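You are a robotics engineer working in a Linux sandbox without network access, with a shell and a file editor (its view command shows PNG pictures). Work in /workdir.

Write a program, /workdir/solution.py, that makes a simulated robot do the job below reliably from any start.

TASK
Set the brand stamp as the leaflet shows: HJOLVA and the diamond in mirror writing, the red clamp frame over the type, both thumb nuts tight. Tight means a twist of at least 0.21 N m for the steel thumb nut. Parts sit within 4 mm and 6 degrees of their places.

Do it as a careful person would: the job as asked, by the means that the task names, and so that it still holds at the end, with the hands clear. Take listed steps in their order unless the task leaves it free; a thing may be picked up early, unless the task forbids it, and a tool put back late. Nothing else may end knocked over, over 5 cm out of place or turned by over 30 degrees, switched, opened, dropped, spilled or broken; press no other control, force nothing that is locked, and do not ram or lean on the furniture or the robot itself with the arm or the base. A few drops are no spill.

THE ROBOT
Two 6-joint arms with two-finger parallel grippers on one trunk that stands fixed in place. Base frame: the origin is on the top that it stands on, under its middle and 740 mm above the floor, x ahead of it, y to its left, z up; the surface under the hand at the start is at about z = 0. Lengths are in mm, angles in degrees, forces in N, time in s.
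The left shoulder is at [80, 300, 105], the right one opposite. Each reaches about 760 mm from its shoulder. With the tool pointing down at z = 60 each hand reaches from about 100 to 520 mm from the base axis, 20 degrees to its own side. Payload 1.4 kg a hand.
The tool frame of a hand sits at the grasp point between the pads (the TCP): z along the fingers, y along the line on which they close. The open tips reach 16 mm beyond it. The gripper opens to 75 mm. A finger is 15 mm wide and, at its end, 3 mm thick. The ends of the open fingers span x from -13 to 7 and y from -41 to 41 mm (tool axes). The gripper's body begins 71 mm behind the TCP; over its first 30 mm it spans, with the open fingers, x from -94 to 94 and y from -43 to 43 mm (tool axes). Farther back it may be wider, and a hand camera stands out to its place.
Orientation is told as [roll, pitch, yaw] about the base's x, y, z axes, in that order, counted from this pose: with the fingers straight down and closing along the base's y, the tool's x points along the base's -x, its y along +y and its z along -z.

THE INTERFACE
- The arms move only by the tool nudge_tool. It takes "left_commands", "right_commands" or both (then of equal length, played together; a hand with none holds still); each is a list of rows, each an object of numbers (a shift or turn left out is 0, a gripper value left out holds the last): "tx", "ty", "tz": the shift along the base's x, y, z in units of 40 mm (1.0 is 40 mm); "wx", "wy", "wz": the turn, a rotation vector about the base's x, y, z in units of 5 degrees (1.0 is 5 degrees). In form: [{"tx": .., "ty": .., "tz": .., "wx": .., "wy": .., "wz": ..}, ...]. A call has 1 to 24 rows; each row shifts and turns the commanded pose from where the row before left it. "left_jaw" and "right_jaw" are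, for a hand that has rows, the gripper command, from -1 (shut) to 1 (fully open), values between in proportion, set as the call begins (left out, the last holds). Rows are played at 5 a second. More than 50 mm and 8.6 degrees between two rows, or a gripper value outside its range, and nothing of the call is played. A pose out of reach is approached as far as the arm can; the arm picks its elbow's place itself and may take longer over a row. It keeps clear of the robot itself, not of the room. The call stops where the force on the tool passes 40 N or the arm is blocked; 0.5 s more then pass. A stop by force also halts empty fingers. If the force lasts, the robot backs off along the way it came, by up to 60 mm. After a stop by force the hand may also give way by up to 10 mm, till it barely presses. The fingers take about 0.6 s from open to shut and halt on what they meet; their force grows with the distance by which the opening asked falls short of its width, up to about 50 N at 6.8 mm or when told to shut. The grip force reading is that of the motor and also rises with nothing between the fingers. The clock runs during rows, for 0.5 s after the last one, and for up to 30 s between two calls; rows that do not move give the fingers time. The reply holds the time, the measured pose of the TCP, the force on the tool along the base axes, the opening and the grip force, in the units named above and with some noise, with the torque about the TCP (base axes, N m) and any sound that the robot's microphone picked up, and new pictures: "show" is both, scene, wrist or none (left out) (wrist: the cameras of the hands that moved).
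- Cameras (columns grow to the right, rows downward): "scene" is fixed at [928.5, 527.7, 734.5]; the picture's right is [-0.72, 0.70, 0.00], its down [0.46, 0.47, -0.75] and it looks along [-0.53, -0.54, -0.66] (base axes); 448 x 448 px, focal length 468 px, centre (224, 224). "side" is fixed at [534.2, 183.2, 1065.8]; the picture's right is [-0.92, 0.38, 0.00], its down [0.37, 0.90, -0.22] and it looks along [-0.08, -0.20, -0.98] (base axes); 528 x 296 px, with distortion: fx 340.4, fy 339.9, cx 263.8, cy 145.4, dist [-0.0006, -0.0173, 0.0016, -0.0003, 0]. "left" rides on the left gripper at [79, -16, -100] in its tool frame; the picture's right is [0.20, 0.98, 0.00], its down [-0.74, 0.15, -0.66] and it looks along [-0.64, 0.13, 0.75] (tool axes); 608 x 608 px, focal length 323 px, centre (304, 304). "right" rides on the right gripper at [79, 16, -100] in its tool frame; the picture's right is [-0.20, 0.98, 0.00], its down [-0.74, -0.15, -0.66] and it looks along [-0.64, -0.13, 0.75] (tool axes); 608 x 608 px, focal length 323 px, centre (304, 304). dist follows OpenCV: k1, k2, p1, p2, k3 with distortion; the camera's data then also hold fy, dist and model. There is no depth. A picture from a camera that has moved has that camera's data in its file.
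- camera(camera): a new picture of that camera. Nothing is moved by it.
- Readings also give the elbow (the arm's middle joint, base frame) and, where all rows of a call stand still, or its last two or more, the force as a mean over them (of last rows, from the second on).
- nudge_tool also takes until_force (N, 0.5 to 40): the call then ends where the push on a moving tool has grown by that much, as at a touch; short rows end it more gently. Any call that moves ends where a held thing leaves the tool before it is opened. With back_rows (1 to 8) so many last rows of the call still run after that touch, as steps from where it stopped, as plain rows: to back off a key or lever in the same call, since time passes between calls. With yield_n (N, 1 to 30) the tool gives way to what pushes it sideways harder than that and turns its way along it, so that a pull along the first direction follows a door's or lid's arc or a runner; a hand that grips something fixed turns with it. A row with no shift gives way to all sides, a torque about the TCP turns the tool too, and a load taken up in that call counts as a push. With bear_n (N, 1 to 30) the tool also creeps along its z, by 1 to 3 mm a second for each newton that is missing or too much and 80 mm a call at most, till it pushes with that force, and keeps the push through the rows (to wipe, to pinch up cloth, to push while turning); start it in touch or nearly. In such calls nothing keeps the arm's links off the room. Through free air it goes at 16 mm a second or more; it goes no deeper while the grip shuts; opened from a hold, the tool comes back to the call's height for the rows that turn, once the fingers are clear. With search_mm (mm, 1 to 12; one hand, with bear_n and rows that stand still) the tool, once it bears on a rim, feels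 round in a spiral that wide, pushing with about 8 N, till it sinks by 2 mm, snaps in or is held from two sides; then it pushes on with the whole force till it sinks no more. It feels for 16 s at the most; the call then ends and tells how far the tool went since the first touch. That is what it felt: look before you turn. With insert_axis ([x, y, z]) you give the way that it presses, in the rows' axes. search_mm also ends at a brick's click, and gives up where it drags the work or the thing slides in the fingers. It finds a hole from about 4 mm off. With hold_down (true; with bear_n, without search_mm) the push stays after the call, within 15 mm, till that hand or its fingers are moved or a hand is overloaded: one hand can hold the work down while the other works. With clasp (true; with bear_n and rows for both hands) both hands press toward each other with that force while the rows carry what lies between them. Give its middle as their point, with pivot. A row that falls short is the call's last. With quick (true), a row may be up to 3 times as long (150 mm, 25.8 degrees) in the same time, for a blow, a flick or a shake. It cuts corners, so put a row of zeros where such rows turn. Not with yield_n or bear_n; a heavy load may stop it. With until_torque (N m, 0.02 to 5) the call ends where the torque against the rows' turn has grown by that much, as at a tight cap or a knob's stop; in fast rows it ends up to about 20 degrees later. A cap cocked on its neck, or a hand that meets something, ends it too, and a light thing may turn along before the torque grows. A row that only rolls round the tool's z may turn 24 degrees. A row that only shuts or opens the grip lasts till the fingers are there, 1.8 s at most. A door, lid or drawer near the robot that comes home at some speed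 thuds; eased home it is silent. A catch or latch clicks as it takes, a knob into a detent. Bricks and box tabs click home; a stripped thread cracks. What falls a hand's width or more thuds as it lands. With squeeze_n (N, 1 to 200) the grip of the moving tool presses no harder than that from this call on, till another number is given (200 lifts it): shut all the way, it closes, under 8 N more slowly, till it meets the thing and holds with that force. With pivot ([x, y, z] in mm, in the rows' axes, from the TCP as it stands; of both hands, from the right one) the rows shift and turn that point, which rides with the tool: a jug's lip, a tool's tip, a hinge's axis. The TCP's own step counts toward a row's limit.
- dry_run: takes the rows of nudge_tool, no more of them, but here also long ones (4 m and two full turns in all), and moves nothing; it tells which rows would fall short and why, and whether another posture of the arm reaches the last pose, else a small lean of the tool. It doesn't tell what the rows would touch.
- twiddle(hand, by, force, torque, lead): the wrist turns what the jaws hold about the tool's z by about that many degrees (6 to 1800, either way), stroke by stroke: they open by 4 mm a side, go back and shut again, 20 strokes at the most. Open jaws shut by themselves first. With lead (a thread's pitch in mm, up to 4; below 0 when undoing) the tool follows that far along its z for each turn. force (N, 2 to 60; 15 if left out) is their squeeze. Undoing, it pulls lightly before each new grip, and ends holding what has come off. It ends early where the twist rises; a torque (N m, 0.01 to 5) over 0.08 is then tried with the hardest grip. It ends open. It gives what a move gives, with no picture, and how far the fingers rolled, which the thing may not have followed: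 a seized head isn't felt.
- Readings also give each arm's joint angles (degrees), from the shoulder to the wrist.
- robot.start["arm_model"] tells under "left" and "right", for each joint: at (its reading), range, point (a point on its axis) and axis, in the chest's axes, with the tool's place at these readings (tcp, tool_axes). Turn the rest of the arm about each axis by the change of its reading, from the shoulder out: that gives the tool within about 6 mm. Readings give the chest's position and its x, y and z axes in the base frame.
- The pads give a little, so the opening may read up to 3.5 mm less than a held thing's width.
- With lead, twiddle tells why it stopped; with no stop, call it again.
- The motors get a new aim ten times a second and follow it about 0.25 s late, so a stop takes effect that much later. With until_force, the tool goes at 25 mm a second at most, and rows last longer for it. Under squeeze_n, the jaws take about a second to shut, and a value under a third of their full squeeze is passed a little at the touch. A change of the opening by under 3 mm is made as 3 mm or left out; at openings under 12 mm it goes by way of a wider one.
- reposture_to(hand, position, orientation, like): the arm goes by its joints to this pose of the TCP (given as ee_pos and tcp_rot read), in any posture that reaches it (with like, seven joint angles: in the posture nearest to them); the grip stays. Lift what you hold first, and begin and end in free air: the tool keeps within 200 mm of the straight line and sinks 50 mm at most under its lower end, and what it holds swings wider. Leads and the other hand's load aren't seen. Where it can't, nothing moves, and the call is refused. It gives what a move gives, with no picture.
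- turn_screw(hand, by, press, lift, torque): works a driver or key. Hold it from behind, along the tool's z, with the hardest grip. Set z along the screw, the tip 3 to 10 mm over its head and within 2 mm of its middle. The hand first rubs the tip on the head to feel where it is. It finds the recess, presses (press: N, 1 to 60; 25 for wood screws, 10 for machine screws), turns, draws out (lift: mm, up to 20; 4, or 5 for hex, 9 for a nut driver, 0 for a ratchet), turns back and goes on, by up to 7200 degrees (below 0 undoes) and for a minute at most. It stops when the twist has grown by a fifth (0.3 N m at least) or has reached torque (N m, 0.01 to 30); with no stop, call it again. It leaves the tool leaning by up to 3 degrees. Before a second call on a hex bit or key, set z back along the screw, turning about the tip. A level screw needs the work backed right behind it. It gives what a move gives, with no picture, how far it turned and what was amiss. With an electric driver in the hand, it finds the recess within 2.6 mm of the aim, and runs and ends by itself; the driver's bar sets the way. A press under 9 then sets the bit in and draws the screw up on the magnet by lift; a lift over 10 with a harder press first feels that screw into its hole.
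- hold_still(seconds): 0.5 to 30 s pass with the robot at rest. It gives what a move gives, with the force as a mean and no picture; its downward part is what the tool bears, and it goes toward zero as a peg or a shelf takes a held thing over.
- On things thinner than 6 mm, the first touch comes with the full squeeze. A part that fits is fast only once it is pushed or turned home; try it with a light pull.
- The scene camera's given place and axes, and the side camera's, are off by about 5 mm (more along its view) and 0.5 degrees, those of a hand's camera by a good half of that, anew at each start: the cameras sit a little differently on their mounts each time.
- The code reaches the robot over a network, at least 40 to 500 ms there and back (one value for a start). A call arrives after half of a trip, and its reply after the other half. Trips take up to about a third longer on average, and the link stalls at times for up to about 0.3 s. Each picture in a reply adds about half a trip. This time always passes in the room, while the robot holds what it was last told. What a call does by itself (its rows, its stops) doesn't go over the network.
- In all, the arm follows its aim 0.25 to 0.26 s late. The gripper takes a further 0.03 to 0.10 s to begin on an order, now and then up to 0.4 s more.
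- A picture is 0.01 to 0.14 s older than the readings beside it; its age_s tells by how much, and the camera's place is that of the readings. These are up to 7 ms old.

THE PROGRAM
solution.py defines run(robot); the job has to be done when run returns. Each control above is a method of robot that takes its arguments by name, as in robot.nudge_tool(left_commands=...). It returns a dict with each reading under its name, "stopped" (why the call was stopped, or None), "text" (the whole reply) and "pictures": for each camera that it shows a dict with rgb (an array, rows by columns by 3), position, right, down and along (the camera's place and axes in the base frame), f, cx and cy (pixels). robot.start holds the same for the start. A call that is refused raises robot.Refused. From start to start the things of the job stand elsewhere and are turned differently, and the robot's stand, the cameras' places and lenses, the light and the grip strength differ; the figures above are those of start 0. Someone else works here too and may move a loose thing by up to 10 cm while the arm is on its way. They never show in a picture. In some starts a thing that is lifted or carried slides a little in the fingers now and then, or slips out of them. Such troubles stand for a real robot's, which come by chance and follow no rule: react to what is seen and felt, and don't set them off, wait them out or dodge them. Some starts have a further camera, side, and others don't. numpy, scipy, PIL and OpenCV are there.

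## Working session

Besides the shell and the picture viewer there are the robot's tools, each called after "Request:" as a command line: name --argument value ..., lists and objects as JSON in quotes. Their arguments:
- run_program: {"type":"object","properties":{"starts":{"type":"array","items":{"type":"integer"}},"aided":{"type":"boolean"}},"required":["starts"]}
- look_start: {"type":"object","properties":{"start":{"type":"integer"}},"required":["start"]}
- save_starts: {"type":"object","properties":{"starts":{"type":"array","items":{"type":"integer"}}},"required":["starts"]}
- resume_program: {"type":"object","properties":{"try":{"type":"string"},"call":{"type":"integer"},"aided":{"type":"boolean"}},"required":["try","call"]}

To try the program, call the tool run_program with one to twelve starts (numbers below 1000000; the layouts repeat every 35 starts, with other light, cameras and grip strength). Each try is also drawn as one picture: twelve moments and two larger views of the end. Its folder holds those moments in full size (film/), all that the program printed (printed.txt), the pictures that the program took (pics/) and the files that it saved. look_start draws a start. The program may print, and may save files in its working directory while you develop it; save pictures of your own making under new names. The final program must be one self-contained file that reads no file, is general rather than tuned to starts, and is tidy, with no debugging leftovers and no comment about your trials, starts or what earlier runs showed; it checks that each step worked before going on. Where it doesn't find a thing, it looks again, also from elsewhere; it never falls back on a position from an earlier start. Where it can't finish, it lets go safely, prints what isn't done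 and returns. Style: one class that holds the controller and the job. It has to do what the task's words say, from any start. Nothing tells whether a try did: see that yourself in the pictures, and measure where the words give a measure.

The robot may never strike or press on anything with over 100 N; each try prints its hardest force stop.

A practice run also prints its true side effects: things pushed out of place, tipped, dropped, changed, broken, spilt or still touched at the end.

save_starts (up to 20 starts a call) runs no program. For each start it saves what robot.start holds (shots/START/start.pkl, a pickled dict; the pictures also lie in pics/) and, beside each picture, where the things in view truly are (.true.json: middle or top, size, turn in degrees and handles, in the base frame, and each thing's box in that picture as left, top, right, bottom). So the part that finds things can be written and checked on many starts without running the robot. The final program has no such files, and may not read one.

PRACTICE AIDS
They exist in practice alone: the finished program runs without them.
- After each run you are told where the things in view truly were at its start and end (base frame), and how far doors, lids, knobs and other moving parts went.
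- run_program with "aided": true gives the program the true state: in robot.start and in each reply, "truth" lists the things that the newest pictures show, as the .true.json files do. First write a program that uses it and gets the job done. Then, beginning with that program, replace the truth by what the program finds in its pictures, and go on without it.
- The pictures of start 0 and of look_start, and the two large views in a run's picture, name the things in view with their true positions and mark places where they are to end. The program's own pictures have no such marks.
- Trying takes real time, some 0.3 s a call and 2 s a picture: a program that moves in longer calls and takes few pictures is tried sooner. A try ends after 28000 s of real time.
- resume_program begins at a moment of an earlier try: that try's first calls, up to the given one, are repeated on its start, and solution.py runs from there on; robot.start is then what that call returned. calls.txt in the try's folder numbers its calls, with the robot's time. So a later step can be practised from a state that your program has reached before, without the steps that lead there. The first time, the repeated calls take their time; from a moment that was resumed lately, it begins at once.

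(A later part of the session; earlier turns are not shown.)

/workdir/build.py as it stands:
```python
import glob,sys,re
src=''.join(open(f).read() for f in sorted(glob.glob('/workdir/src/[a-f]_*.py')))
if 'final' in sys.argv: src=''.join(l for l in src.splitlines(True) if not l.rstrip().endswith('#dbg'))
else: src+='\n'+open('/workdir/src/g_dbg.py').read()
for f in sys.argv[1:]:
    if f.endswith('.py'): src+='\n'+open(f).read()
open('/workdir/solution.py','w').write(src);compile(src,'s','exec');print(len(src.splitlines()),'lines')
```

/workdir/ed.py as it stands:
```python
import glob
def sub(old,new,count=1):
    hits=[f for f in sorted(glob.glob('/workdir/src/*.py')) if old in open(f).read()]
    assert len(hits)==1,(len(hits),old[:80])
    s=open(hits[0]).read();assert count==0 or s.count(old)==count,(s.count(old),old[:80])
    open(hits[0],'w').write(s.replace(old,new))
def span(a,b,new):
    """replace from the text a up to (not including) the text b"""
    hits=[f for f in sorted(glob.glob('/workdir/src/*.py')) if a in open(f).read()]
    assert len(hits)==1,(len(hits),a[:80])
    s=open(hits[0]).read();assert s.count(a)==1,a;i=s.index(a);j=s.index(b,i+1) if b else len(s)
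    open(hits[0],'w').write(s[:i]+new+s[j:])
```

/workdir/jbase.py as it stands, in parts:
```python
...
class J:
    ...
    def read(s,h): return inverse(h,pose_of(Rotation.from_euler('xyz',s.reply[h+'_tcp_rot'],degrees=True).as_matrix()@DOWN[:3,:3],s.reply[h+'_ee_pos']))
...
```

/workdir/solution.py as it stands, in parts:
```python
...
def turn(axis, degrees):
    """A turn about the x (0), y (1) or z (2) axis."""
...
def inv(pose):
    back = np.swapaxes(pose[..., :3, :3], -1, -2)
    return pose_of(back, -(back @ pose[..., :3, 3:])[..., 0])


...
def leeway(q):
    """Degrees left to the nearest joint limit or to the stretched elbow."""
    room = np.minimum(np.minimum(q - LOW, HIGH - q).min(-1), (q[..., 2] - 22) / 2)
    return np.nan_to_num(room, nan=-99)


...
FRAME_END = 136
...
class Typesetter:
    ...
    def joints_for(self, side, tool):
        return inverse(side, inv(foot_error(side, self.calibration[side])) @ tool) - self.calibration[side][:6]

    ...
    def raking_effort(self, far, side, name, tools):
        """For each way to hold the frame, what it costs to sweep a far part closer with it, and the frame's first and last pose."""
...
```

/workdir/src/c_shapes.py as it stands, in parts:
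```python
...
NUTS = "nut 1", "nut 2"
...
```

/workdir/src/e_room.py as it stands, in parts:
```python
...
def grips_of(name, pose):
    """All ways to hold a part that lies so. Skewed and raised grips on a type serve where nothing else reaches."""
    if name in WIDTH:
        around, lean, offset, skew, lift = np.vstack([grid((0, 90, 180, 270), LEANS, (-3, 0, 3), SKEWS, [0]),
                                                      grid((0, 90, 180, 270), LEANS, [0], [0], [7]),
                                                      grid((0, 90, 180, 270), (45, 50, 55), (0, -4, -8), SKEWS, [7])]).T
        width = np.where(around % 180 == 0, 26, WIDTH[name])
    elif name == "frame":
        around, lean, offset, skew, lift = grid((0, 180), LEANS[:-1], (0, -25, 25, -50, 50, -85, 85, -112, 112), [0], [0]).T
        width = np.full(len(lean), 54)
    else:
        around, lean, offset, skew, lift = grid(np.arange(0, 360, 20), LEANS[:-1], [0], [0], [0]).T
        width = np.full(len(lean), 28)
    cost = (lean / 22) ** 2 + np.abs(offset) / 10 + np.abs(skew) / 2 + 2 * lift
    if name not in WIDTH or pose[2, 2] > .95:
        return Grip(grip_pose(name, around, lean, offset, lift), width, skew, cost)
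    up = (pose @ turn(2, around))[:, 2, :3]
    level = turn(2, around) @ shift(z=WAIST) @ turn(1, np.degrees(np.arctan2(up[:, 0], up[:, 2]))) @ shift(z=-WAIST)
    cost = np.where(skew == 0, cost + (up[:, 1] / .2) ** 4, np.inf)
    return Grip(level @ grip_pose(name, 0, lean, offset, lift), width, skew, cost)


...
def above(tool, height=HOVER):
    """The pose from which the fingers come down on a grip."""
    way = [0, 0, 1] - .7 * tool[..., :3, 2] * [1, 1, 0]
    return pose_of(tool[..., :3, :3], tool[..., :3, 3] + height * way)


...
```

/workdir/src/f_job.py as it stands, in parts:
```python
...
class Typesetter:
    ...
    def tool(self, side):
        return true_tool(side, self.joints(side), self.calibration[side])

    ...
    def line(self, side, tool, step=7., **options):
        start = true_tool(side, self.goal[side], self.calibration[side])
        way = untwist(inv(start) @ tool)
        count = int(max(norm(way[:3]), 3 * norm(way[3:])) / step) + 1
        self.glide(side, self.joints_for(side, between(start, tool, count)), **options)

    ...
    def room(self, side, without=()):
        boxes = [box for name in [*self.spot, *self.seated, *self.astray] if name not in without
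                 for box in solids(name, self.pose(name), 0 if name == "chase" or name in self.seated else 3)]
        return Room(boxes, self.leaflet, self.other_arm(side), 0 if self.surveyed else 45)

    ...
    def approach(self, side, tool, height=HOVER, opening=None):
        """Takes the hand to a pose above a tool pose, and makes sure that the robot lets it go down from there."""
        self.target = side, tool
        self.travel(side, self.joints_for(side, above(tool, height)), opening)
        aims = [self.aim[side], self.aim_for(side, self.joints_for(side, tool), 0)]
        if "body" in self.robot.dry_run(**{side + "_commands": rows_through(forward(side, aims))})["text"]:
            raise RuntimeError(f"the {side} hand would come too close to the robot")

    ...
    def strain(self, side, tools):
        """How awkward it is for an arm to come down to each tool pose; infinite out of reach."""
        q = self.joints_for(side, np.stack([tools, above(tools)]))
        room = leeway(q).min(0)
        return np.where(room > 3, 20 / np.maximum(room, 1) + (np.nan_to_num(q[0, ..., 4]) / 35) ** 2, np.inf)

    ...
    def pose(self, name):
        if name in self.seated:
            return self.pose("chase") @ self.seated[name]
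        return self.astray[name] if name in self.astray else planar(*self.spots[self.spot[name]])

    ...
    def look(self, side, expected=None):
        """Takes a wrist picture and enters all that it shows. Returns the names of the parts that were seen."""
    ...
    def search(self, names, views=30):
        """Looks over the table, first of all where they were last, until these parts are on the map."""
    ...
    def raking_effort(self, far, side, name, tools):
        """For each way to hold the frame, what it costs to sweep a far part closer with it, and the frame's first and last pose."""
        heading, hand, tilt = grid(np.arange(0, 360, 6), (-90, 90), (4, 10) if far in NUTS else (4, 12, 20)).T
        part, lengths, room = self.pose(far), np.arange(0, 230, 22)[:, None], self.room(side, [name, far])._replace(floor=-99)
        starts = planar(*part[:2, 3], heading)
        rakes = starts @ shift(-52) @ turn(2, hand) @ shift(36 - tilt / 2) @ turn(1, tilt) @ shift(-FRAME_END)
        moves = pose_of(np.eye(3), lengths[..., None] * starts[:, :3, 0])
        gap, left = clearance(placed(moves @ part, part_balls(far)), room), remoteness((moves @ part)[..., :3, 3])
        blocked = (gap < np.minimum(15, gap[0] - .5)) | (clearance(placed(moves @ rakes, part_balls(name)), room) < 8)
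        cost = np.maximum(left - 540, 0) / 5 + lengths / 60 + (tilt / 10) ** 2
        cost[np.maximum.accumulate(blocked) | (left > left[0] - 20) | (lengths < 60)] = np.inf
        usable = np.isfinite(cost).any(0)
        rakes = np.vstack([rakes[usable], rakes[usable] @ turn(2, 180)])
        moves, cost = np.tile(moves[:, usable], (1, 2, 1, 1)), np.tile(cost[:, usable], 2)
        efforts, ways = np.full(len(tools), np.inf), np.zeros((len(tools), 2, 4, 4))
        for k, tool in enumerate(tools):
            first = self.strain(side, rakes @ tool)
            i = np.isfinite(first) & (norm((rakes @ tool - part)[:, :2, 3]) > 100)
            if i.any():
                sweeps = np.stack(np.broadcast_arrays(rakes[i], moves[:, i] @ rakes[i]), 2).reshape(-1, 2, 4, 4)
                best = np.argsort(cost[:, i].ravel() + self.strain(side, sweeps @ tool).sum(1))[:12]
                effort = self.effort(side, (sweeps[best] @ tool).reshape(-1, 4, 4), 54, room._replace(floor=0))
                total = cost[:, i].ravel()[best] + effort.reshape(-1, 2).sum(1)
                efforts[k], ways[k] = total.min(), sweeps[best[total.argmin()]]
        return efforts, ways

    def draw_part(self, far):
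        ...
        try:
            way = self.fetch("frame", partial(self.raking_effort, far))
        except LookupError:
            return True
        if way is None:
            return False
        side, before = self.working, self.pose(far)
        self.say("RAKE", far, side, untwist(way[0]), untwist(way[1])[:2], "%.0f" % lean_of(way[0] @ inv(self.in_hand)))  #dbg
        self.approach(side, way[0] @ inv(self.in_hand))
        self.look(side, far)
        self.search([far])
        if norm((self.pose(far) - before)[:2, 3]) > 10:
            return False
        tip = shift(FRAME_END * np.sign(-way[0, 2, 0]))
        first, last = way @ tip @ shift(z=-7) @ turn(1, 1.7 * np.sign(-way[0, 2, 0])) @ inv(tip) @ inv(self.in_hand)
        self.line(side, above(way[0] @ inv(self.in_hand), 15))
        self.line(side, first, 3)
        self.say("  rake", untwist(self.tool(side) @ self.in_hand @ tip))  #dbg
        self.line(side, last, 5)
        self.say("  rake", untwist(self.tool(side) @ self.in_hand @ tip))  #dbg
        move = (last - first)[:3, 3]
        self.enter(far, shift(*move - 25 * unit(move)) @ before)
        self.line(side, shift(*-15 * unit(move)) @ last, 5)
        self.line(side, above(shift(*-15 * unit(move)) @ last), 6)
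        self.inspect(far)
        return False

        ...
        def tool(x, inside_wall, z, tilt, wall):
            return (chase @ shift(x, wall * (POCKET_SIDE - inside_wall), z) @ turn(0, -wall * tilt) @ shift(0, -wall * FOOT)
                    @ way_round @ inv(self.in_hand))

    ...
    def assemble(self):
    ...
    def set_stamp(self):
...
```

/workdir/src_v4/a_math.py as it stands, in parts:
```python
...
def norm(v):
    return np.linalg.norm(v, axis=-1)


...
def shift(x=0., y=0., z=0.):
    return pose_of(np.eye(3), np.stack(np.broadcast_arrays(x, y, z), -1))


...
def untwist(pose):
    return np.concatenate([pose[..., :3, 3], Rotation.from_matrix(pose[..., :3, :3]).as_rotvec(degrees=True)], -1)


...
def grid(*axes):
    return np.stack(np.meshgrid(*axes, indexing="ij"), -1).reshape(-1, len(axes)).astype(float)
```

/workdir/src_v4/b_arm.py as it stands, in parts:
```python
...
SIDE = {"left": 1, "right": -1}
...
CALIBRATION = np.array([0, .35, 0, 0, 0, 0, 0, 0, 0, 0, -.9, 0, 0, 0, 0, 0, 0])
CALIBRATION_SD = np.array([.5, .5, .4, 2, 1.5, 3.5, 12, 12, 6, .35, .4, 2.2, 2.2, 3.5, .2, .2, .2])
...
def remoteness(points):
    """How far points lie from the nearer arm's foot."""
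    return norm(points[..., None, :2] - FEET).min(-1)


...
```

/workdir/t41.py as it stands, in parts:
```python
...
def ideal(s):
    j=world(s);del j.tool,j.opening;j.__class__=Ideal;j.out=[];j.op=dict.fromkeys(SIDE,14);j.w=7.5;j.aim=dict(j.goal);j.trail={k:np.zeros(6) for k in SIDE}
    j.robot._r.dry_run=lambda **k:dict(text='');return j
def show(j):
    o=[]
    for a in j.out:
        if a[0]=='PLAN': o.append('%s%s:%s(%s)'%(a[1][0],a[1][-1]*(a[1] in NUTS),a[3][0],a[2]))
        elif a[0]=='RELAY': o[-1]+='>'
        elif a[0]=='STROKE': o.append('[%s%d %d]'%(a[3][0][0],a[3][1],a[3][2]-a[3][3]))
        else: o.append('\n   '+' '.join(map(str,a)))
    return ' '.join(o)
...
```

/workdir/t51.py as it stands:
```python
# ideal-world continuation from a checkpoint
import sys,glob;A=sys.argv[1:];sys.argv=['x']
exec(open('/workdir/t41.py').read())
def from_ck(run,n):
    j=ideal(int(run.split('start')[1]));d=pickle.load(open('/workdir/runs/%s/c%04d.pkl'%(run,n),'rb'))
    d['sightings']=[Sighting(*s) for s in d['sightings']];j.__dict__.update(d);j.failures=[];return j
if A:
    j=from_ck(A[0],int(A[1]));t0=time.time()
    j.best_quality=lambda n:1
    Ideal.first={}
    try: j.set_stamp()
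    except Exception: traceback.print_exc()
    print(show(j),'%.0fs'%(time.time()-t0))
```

```bash
cd /workdir && export OMP_NUM_THREADS=1 OPENBLAS_NUM_THREADS=1 && (python3 t51.py 021_start18 284 & python3 t51.py 021_start23 160 ; wait); sed -n 142,180p runs/021_start23/log.txt | cut -c1-170
```

```text
The stamp is set.
f:l(30.8) 
   RAKE H left [659.8  18.3  28.3   5.   11.3 -47.8] [578.1 -55.3] 33> H:r(9.0) f:r(4.4) n1:r(2.9) [r10 176] n2:l(9.1) [r38 120] 6s
Trying again: the left arm does not reach that far.
Trying again: the left arm does not reach that far.
Trying again: the left arm does not reach that far.
Trying again: the left arm does not reach that far.
Trying again: the left arm does not reach that far.
Trying again: the left arm does not reach that far.
Trying again: the left arm does not reach that far.
Trying again: the left arm does not reach that far.
Trying again: the left arm does not reach that far.
Trying again: the left arm does not reach that far.
Trying again: the left arm does not reach that far.
Trying again: the left arm does not reach that far.
Trying again: the left arm does not reach that far.
Trying again: the left arm does not reach that far.
Trying again: the left arm does not reach that far.
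Trying again: the left arm does not reach that far.
Trying again: the left arm does not reach that far.
Trying again: the left arm does not reach that far.
Trying again: the left arm does not reach that far.
Trying again: the left arm does not reach that far.
Trying again: the left arm does not reach that far.
Trying again: the left arm does not reach that far.
Trying again: the left arm does not reach that far.
Trying again: the left arm does not reach that far.
Giving up: the nut 2 has failed too often.
Not done: the frame is not set, the nut 1 is not set, the nut 2 is not set.
V:r(39.6)> V:r(3.5) L:r(8.9)> L:r(4.4) O:r(4.3) J:r(4.3) H:r(4.4) f:r(40.3)> f:l(36.5) 
   RAKE nut 2 left [683.4 -28.    9.5   1.9   3.7 -54. ] [630.  -66.8] 41 
   TROUBLE the left arm does not reach that far 
   RAKE nut 2 left [683.4 -28.    9.5   1.9   3.7 -54. ] [630.  -66.8] 41 
   TROUBLE the left arm does not reach that far 
   RAKE nut 2 left [683.4 -28.    9.5   1.9   3.7 -54. ] [630.  -66.8] 41 
   TROUBLE the left arm does not reach that far 
   RAKE nut 2 left [683.4 -28.    9.5   1.9   3.7 -54. ] [630.  -66.8] 41 
   TROUBLE the left arm does not reach that far 
   RAKE nut 2 left [683.4 -28.    9.5   1.9   3.7 -54. ] [630.  -66.8] 41 
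   TROUBLE the left arm does not reach that far 
   RAKE nut 2 left [683.4 -28.    9.5   1.9   3.7 -54. ] [630.  -66.8] 41 
   TROUBLE the left arm does not reach that far 
   RAKE nut 2 left [683.4 -28.    9.5   1.9   3.7 -54. ] [630.  -66.8] 41 
   TROUBLE the left arm does not reach that far 
   RAKE nut 2 left [683.4 -28.    9.5   1.9   3.7 -54. ] [630.  -66.8] 41 
   TROUBLE the left arm does not reach that far 
   RAKE nut 2 left [683.4 -28.    9.5   1.9   3.7 -54. ] [630.  -66.8] 41 
   TROUBLE the left arm does not reach that far 
   RAKE nut 2 left [683.4 -28.    9.5   1.9   3.7 -54. ] [630.  -66.8] 41 
   TROUBLE the left arm does not reach that far 
   RAKE nut 2 left [683.4 -28.    9.5   1.9   3.7 -54. ] [630.  -66.8] 41 
   TROUBLE the left arm does not reach that far 
   RAKE nut 2 left [683.4 -28.    9.5   1.9   3.7 -54. ] [630.  -66.8] 41 
   TROUBLE the left arm does not reach that far 
   RAKE nut 2 left [683.4 -28.    9.5   1.9   3.7 -54. ] [630.  -66.8] 41 
   TROUBLE the left arm does not reach that far 
   RAKE nut 2 left [683.4 -28.    9.5   1.9   3.7 -54. ] [630.  -66.8] 41 
   TROUBLE the left arm does not reach that far 
   RAKE nut 2 left [683.4 -28.    9.5   1.9   3.7 -54. ] [630.  -66.8] 41 
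   TROUBLE the left arm does not reach that far 
   RAKE nut 2 left [683.4 -28.    9.5   1.9   3.7 -54. ] [630.  -66.8] 41 
   TROUBLE the left arm does not reach that far 
   RAKE nut 2 left [683.4 -28.    9.5   1.9   3.7 -54. ] [630.  -66.8] 41 
   TROUBLE the left arm does not reach that far 
   RAKE nut 2 left [683.4 -28.    9.5   1.9   3.7 -54. ] [630.  -66.8] 41 
   TROUBLE the left arm does not reach that far 
   RAKE nut 2 left [683.4 -28.    9.5   1.9   3.7 -54. ] [630.  -66.8] 41 
   TROUBLE the left arm does not reach that far 
   RAKE nut 2 left [683.4 -28.    9.5   1.9   3.7 -54. ] [630.  -66.8] 41 
   TROUBLE the left arm does not reach that far 
   RAKE nut 2 left [683.4 -28.    9.5   1.9   3.7 -54. ] [630.  -66.8] 41 
   TROUBLE the left arm does not reach that far 
   RAKE nut 2 left [683.4 -28.    9.5   1.9   3.7 -54. ] [630.  -66.8] 41 
   TROUBLE the left arm does not reach that far 
   RAKE nut 2 left [683.4 -28.    9.5   1.9   3.7 -54. ] [630.  -66.8] 41 
   TROUBLE the left arm does not reach that far 
   RAKE nut 2 left [683.4 -28.    9.5   1.9   3.7 -54. ] [630.  -66.8] 41 
   TROUBLE the left arm does not reach that far> 26s
 214 PLAN frame 29.9 left [  7.8  -0.   17.8  68.9  -0.  166.3] 0.0 75.0 True
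 227 look left
 227   saw frame q 0.86 n 192 s 5 
 227   saw chase q 0.96 n 142 s 1 
 231 look left
 231   saw chase q 0.96 n 92 s 10 
 238   pre [-2.8 -1.  -0.1  0.3 -0.2 -0. ]
 239   shut 53.0
 242 RAKE V left [652.7 138.9   9.5   5.2  -1.4 149.9] [587.7  26.4] 41
 248 look left
 248   in hand [-0.6 -0.2 -0.  -0.9 -0.1  0.1] q 0.96 n 100
 248   saw V q 1.00 n 35 s 8 
 253   rake [772.5  71.2   0.7   6.4  -2.  150.1]
 260   rake [708.6 -30.5 -15.3   8.3  -3.7 151. ]
 270 look left
 270   in hand [-10.1  -0.4   0.4  -0.6   6.4   0.4] q 0.73 n 128
 270   saw nut 2 q 1.00 n 52 s 2 
 270   saw V q 0.97 n 38 s 88 [667.7 -57.3  -4.    0.6   0.1 148.1]
 270 CHECKPOINT 145 V
 270 RELAY frame [280.   0.   0.   0.   0. 180.] 45
 279 look left
 279   saw chase q 0.95 n 111 s 2 
 283 TROUBLE the left arm was stopped: stopped in row 7 (left hand): the held thing left the tool; the commanded pose is now the measured one
 283 CHECKPOINT 151 V
 292 look left
 292   no nut 1 q 0.79 n 52 [1.  0.5]
 292   saw J q 0.99 n 81 s 2 
 292   saw L q 0.96 n 57 s 3 
 292   saw H q 0.98 n 48 s 4 
 292   saw frame q 1.00 n 136 s inf [261.6   5.3  -0.    0.2   0.2   0.6]
 292   saw chase q 0.93 n 75 s 3 
 292   saw nut 1 q 1.00 n 52 s 1 
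 300 look left
 300   no chase q 1.00 n 11 [0. 1.]
 300   saw nut 2 q 1.00 n 52 s 1 
 300   saw V q 1.00 n 51 s 4 
 300 TROUBLE the fingers cannot get at the V
 300 CHECKPOINT 160 V
 308 look left
```

```bash
cd /workdir && export OMP_NUM_THREADS=1 OPENBLAS_NUM_THREADS=1 && cat > p9.py <<'EOF'
from ed import *
sub('''                best = np.argsort(cost[:, i].ravel() + self.strain(side, sweeps @ tool).sum(1))[:12]
                effort = self.effort(side, (sweeps[best] @ tool).reshape(-1, 4, 4), 54, room._replace(floor=0))
                total = cost[:, i].ravel()[best] + effort.reshape(-1, 2).sum(1)
''','''                pressing = cost[:, i].ravel() + self.strain(side, shift(z=-16) @ sweeps @ tool).sum(1) / 2
                best = np.argsort(pressing)[:12]
                effort = self.effort(side, (sweeps[best] @ tool).reshape(-1, 4, 4), 54, room._replace(floor=0))
                total = pressing[best] + effort.reshape(-1, 2).mean(1)
''')
sub('''            first = self.strain(side, rakes @ tool)
            i = np.isfinite(first) & (norm((rakes @ tool - part)[:, :2, 3]) > 100)
''','''            i = np.isfinite(self.strain(side, rakes @ tool)) & (norm((rakes @ tool - part)[:, :2, 3]) > 100)
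''')
EOF
python3 p9.py; python3 build.py; python3 t51.py 021_start23 160 | tail -8
cat > t52.py <<'EOF'
# ideal world with a disturbed calibration and parts moved a little
import sys;A=sys.argv[1:];sys.argv=['x']
exec(open('/workdir/t41.py').read())
import io,contextlib
for s in eval(A[0]):
    r=np.random.default_rng(s+1000*int(A[1]));j=ideal(s)
    for side in SIDE: j.calibration[side]=CALIBRATION+CALIBRATION_SD*r.normal(size=17)*.8
    t0=time.time();f=io.StringIO()
    with contextlib.redirect_stdout(f):
        try: j.set_stamp()
        except Exception: traceback.print_exc()
    L=f.getvalue().splitlines()
    o=show(j)
    print(s,L[-1],len(L)-1,'moves',sum(a[0]=='PLAN' for a in j.out),'rakes',sum(a[0]=='RAKE' for a in j.out),'max %.0f'%max(float(a[2]) for a in j.out if a[0]=='PLAN'),'%.0fs'%(time.time()-t0),flush=True)
    if len(L)>1: print('   ',set(L),o[:900])
EOF
(python3 t52.py "range(0,35,2)" 1 > /tmp/o1.txt 2>&1 & python3 t52.py "range(1,35,2)" 1 > /tmp/o2.txt 2>&1; wait); cat /tmp/o1.txt /tmp/o2.txt
```

```text
2227 lines
   RAKE nut 2 left [683.4 -28.    9.5   1.9   3.7 -54. ] [630.  -66.8] 41 
   TROUBLE the left arm does not reach that far 
   RAKE nut 2 left [683.4 -28.    9.5   1.9   3.7 -54. ] [630.  -66.8] 41 
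   TROUBLE the left arm does not reach that far 
   RAKE nut 2 left [683.4 -28.    9.5   1.9   3.7 -54. ] [630.  -66.8] 41 
   TROUBLE the left arm does not reach that far 
   RAKE nut 2 left [683.4 -28.    9.5   1.9   3.7 -54. ] [630.  -66.8] 41 
   TROUBLE the left arm does not reach that far> 25s
0 The stamp is set. 0 moves 16 rakes 0 max 14 12s
2 The stamp is set. 0 moves 12 rakes 0 max 11 7s
4 The stamp is set. 0 moves 15 rakes 0 max 12 9s
6 The stamp is set. 0 moves 12 rakes 0 max 10 7s
8 The stamp is set. 0 moves 11 rakes 0 max 9 6s
10 The stamp is set. 0 moves 15 rakes 0 max 15 9s
12 The stamp is set. 0 moves 12 rakes 0 max 13 6s
14 The stamp is set. 0 moves 12 rakes 0 max 11 7s
16 The stamp is set. 0 moves 13 rakes 0 max 22 6s
18 The stamp is set. 0 moves 14 rakes 1 max 30 11s
20 The stamp is set. 0 moves 11 rakes 0 max 10 6s
22 The stamp is set. 0 moves 14 rakes 0 max 14 9s
24 The stamp is set. 0 moves 14 rakes 0 max 12 10s
26 The stamp is set. 0 moves 13 rakes 0 max 11 9s
28 The stamp is set. 0 moves 12 rakes 0 max 9 7s
30 The stamp is set. 0 moves 14 rakes 0 max 15 9s
32 The stamp is set. 0 moves 16 rakes 3 max 49 16s
34 The stamp is set. 0 moves 15 rakes 0 max 22 9s
1 The stamp is set. 0 moves 13 rakes 0 max 12 8s
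3 The stamp is set. 0 moves 17 rakes 0 max 10 12s
5 The stamp is set. 0 moves 11 rakes 0 max 11 6s
7 The stamp is set. 0 moves 12 rakes 0 max 11 8s
9 The stamp is set. 0 moves 13 rakes 0 max 11 11s
11 The stamp is set. 0 moves 11 rakes 0 max 12 8s
13 The stamp is set. 0 moves 11 rakes 0 max 9 6s
15 The stamp is set. 0 moves 12 rakes 0 max 15 7s
17 The stamp is set. 0 moves 11 rakes 0 max 21 6s
19 The stamp is set. 0 moves 13 rakes 0 max 12 7s
21 The stamp is set. 0 moves 11 rakes 0 max 10 6s
23 Not done: the nut 1 is not set, the nut 2 is not set. 26 moves 12 rakes 1 max 28 14s
    {'Giving up: the nut 1 has failed too often.', 'Not done: the nut 1 is not set, the nut 2 is not set.', 'Trying again: the fingers cannot get at the nut 1.'} d:r(4.8) A:l(11.8)> A:r(4.8) f:l(27.5) 
   RAKE V left [639.3 130.9   9.5   5.4  -1.2 155.9] [576.6  -9.8] 41> V:r(27.0)> V:r(3.8) L:r(8.8)> L:r(4.2) O:r(4.5) J:r(3.9) H:r(4.5) f:r(4.5) 
   TROUBLE the fingers cannot get at the nut 1 
   TROUBLE the fingers cannot get at the nut 1 
   TROUBLE the fingers cannot get at the nut 1 
   TROUBLE the fingers cannot get at the nut 1 
   TROUBLE the fingers cannot get at the nut 1 
   TROUBLE the fingers cannot get at the nut 1 
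   TROUBLE the fingers cannot get at the nut 1 
   TROUBLE the fingers cannot get at the nut 1 
   TROUBLE the fingers cannot get at the nut 1 
   TROUBLE the fingers cannot get at the nut 1 
   TROUBLE the fingers cannot get at the nut 1 
   TROUBLE the fingers cannot get at the nut 1 
   TROUBLE the fingers cannot get at the nut 1 
   TROUBLE the fingers cannot get at the nut 1 
   TROUBLE the fingers cannot get at the 
25 The stamp is set. 0 moves 13 rakes 0 max 11 9s
27 The stamp is set. 0 moves 13 rakes 0 max 11 9s
29 The stamp is set. 0 moves 11 rakes 0 max 12 6s
31 The stamp is set. 0 moves 14 rakes 0 max 11 9s
33 The stamp is set. 0 moves 10 rakes 0 max 9 5s
```

```bash
cd /workdir && export OMP_NUM_THREADS=1 OPENBLAS_NUM_THREADS=1 && cat > t53.py <<'EOF'
import sys;sys.argv=['x']
exec(open('/workdir/t51.py').read())
j=from_ck('021_start23',160);j.best_quality=lambda n:1
for n in j.spot: print(n,untwist(j.pose(n))[[0,1,5]],'%.0f'%remoteness(j.pose(n)[:3,3]))
print(untwist(j.leaflet))
def persist(step,name=None):
    for _ in range(25):
        if step(name): return
j.persist=persist
try: j.assemble()
except Exception: traceback.print_exc()
print(untwist(j.in_hand))
EOF
python3 t53.py; ls shots/23/pics
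```

```text
chase [ 468.6 -158.2 -167.1] 433
O [488.8 -43.2 -13.7] 500
J [207.5  64.8 -48.2] 278
H [ 376.7  123.6 -142.1] 363
L [201.5 -60.8  75. ] 278
nut 1 [ 242.7 -147.8   -0.9] 238
nut 2 [ 701.1 -140.8   -2.2] 661
V [663.1 -56.5 150.5] 650
frame [261.7   5.3   0.7] 357
[ 453.  -355.     0.    -0.    -0.  -177.5]
[ -72.1   -0.    97.3   -0.  -135.    -0. ]
000_left.json
000_left.png
000_left.true.json
000_right.json
000_right.png
000_right.true.json
000_scene.json
000_scene.png
000_scene.true.json
000_side.json
000_side.png
000_side.true.jsonTraceback (most recent call last):
  File "/workdir/t53.py", line 10, in <module>
    try: j.assemble()
         ~~~~~~~~~~^^
  File "<string>", line 2171, in assemble
  File "/workdir/t53.py", line 8, in persist
    if step(name): return
       ~~~~^^^^^^
  File "<string>", line 1816, in draw_part
  File "<string>", line 1059, in line
  File "<string>", line 1046, in glide
RuntimeError: the left arm does not reach that far
```

View /workdir/shots/23/pics/000_scene.png

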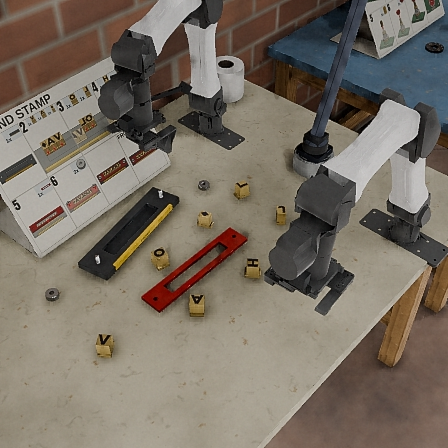

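```bash
cd /workdir && export OMP_NUM_THREADS=1 OPENBLAS_NUM_THREADS=1 && sed -n 1816p solution.py && cat >> t53.py <<'EOF'
c,w=j.raking_effort('nut 2','left','frame',inv(j.in_hand)[None]);print(c);way=w[0]
tip = shift(FRAME_END * np.sign(-way[0, 2, 0]))
fl = way @ tip @ shift(z=-7) @ turn(1, 1.7 * np.sign(-way[0, 2, 0])) @ inv(tip) @ inv(j.in_hand)
for T in (way@inv(j.in_hand),shift(z=-16)@way@inv(j.in_hand),fl): print(untwist(T)[:,:3],j.joints_for('left',T),leeway(j.joints_for('left',T)))
EOF
python3 t53.py 2>&1 | tail -16
```

```text
        self.line(side, first, 3)
nut 1 [ 242.7 -147.8   -0.9] 238
nut 2 [ 701.1 -140.8   -2.2] 661
V [663.1 -56.5 150.5] 650
frame [261.7   5.3   0.7] 357
[ 453.  -355.     0.    -0.    -0.  -177.5]
[ -72.1   -0.    97.3   -0.  -135.    -0. ]
[18.1]
[[613.9  67.6  35.6]
 [560.5  28.8  35.6]] [[-18.9  64.8  32.8  50.6 -21.7  32.9]
 [-24.9  49.8  61.1  35.4 -18.2  27.7]] [ 5.4 19.5]
[[613.9  67.6  19.6]
 [560.5  28.8  19.6]] [[-19.   64.   37.9  46.2 -21.7  32.9]
 [-24.9  50.5  63.5  32.2 -18.2  27.7]] [ 7.9 20.8]
[[614.3  67.1  36.1]
 [560.9  28.3  36.1]] [[-19.3  72.5  16.4  60.7 -20.7  33.3]
 [-25.2  51.6  56.9  39.3 -17.4  28. ]] [-2.8 17.5]
```

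```bash
cd /workdir && export OMP_NUM_THREADS=1 OPENBLAS_NUM_THREADS=1 && cat > p10.py <<'EOF'
from ed import *
sub('''grid(np.arange(0, 360, 6), (-90, 90), (4, 10) if far in NUTS else (4, 12, 20)).T''','''grid(np.arange(0, 360, 5), (-90, 90), (5, 11) if far in NUTS else (5, 13, 21)).T''')
sub('''        rakes = starts @ shift(-52) @ turn(2, hand) @ shift(36 - tilt / 2) @ turn(1, tilt) @ shift(-FRAME_END)
''','''        behind, overlap = (48, 28) if far in NUTS else (52, 36 - tilt / 2)
        rakes = starts @ shift(-behind) @ turn(2, hand) @ shift(overlap, 0, -7) @ turn(1, tilt) @ shift(-FRAME_END)
''')
sub('''                pressing = cost[:, i].ravel() + self.strain(side, shift(z=-16) @ sweeps @ tool).sum(1) / 2
                best = np.argsort(pressing)[:12]
                effort = self.effort(side, (sweeps[best] @ tool).reshape(-1, 4, 4), 54, room._replace(floor=0))
                total = pressing[best] + effort.reshape(-1, 2).mean(1)
''','''                best = np.argsort(cost[:, i].ravel() + self.strain(side, sweeps @ tool).sum(1))[:12]
                effort = self.effort(side, (sweeps[best] @ tool).reshape(-1, 4, 4), 54, room._replace(floor=0))
                total = cost[:, i].ravel()[best] + effort.reshape(-1, 2).sum(1)
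''')
span('''        self.approach(side, way[0] @ inv(self.in_hand))
''','''        move = (last - first)[:3, 3]''','''        first, last = way @ inv(self.in_hand)
        self.approach(side, first)
        self.look(side, far)
        self.search([far])
        if norm((self.pose(far) - before)[:2, 3]) > 10:
            return False
        self.line(side, above(first, 20))
        self.line(side, first, 3)
        tip = shift(FRAME_END * np.sign(-way[0, 2, 0]))  #dbg
        self.say("  rake", untwist(self.tool(side) @ self.in_hand @ tip))  #dbg
        self.line(side, last, 5)
        self.say("  rake", untwist(self.tool(side) @ self.in_hand @ tip))  #dbg
''')
sub("-85, 85, -112, 112)","-85, 85, -108, 108, -122, 122)")
EOF
python3 p10.py; python3 build.py; sed -n '/def draw_part/,/def chase_near/p' src/f_job.py
(for k in 1 2 3 4 5; do python3 t52.py "[23,32]" $k; done > /tmp/o1.txt 2>&1 & for k in 6 7 8 9 10; do python3 t52.py "[23,18]" $k; done > /tmp/o2.txt 2>&1; wait); cat /tmp/o1.txt /tmp/o2.txt | grep -v TROUBLE
```

```text
2227 lines
    def draw_part(self, far):
        """One move toward having a part within reach, with the frame as a rake. Returns True when no more can be done."""
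        self.search(LOOSE)
        if remoteness(self.pose(far)[:3, 3]) < 580 or any(option[0] < 32 for option in self.grip_options(far)):
            return True
        try:
            way = self.fetch("frame", partial(self.raking_effort, far))
        except LookupError:
            return True
        if way is None:
            return False
        side, before = self.working, self.pose(far)
        self.say("RAKE", far, side, untwist(way[0]), untwist(way[1])[:2], "%.0f" % lean_of(way[0] @ inv(self.in_hand)))  #dbg
        first, last = way @ inv(self.in_hand)
        self.approach(side, first)
        self.look(side, far)
        self.search([far])
        if norm((self.pose(far) - before)[:2, 3]) > 10:
            return False
        self.line(side, above(first, 20))
        self.line(side, first, 3)
        tip = shift(FRAME_END * np.sign(-way[0, 2, 0]))  #dbg
        self.say("  rake", untwist(self.tool(side) @ self.in_hand @ tip))  #dbg
        self.line(side, last, 5)
        self.say("  rake", untwist(self.tool(side) @ self.in_hand @ tip))  #dbg
        move = (last - first)[:3, 3]
        self.enter(far, shift(*move - 25 * unit(move)) @ before)
        self.line(side, shift(*-15 * unit(move)) @ last, 5)
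        self.line(side, above(shift(*-15 * unit(move)) @ last), 6)
        self.inspect(far)
        return False

    # ------------------------------------------------------------ fitting the parts
    def chase_near(self, point):
23 The stamp is set. 0 moves 15 rakes 2 max 40 15s
32 The stamp is set. 0 moves 16 rakes 3 max 49 17s
23 The stamp is set. 0 moves 16 rakes 2 max 58 19s
32 The stamp is set. 0 moves 15 rakes 2 max 37 16s
23 The stamp is set. 0 moves 16 rakes 2 max 58 19s
32 The stamp is set. 0 moves 16 rakes 3 max 50 16s
23 The stamp is set. 0 moves 16 rakes 2 max 58 19s
32 The stamp is set. 0 moves 16 rakes 3 max 47 18s
23 The stamp is set. 0 moves 14 rakes 1 max 31 11s
32 The stamp is set. 0 moves 16 rakes 3 max 49 17s
23 The stamp is set. 0 moves 16 rakes 2 max 58 19s
18 The stamp is set. 0 moves 14 rakes 1 max 36 12s
23 The stamp is set. 0 moves 16 rakes 2 max 58 19s
18 The stamp is set. 0 moves 14 rakes 0 max 28 7s
23 The stamp is set. 0 moves 14 rakes 1 max 31 10s
18 The stamp is set. 0 moves 14 rakes 1 max 32 12s
23 The stamp is set. 0 moves 14 rakes 1 max 40 10s
18 The stamp is set. 0 moves 14 rakes 1 max 30 12s
23 The stamp is set. 0 moves 15 rakes 2 max 35 15s
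18 The stamp is set. 0 moves 14 rakes 0 max 27 8s
```

```bash
cd /workdir && export OMP_NUM_THREADS=1 OPENBLAS_NUM_THREADS=1 && cat > p11.py <<'EOF'
from ed import *
sub('''        first, last = way @ inv(self.in_hand)
        self.approach(side, first)
''','''        self.approach(side, way[0] @ inv(self.in_hand))
''')
sub('''        self.line(side, above(first, 20))
''','''        first, last = way @ inv(self.in_hand)
        self.line(side, above(first, 20))
''')
EOF
python3 p11.py; python3 build.py
```

```text
2227 lines
```

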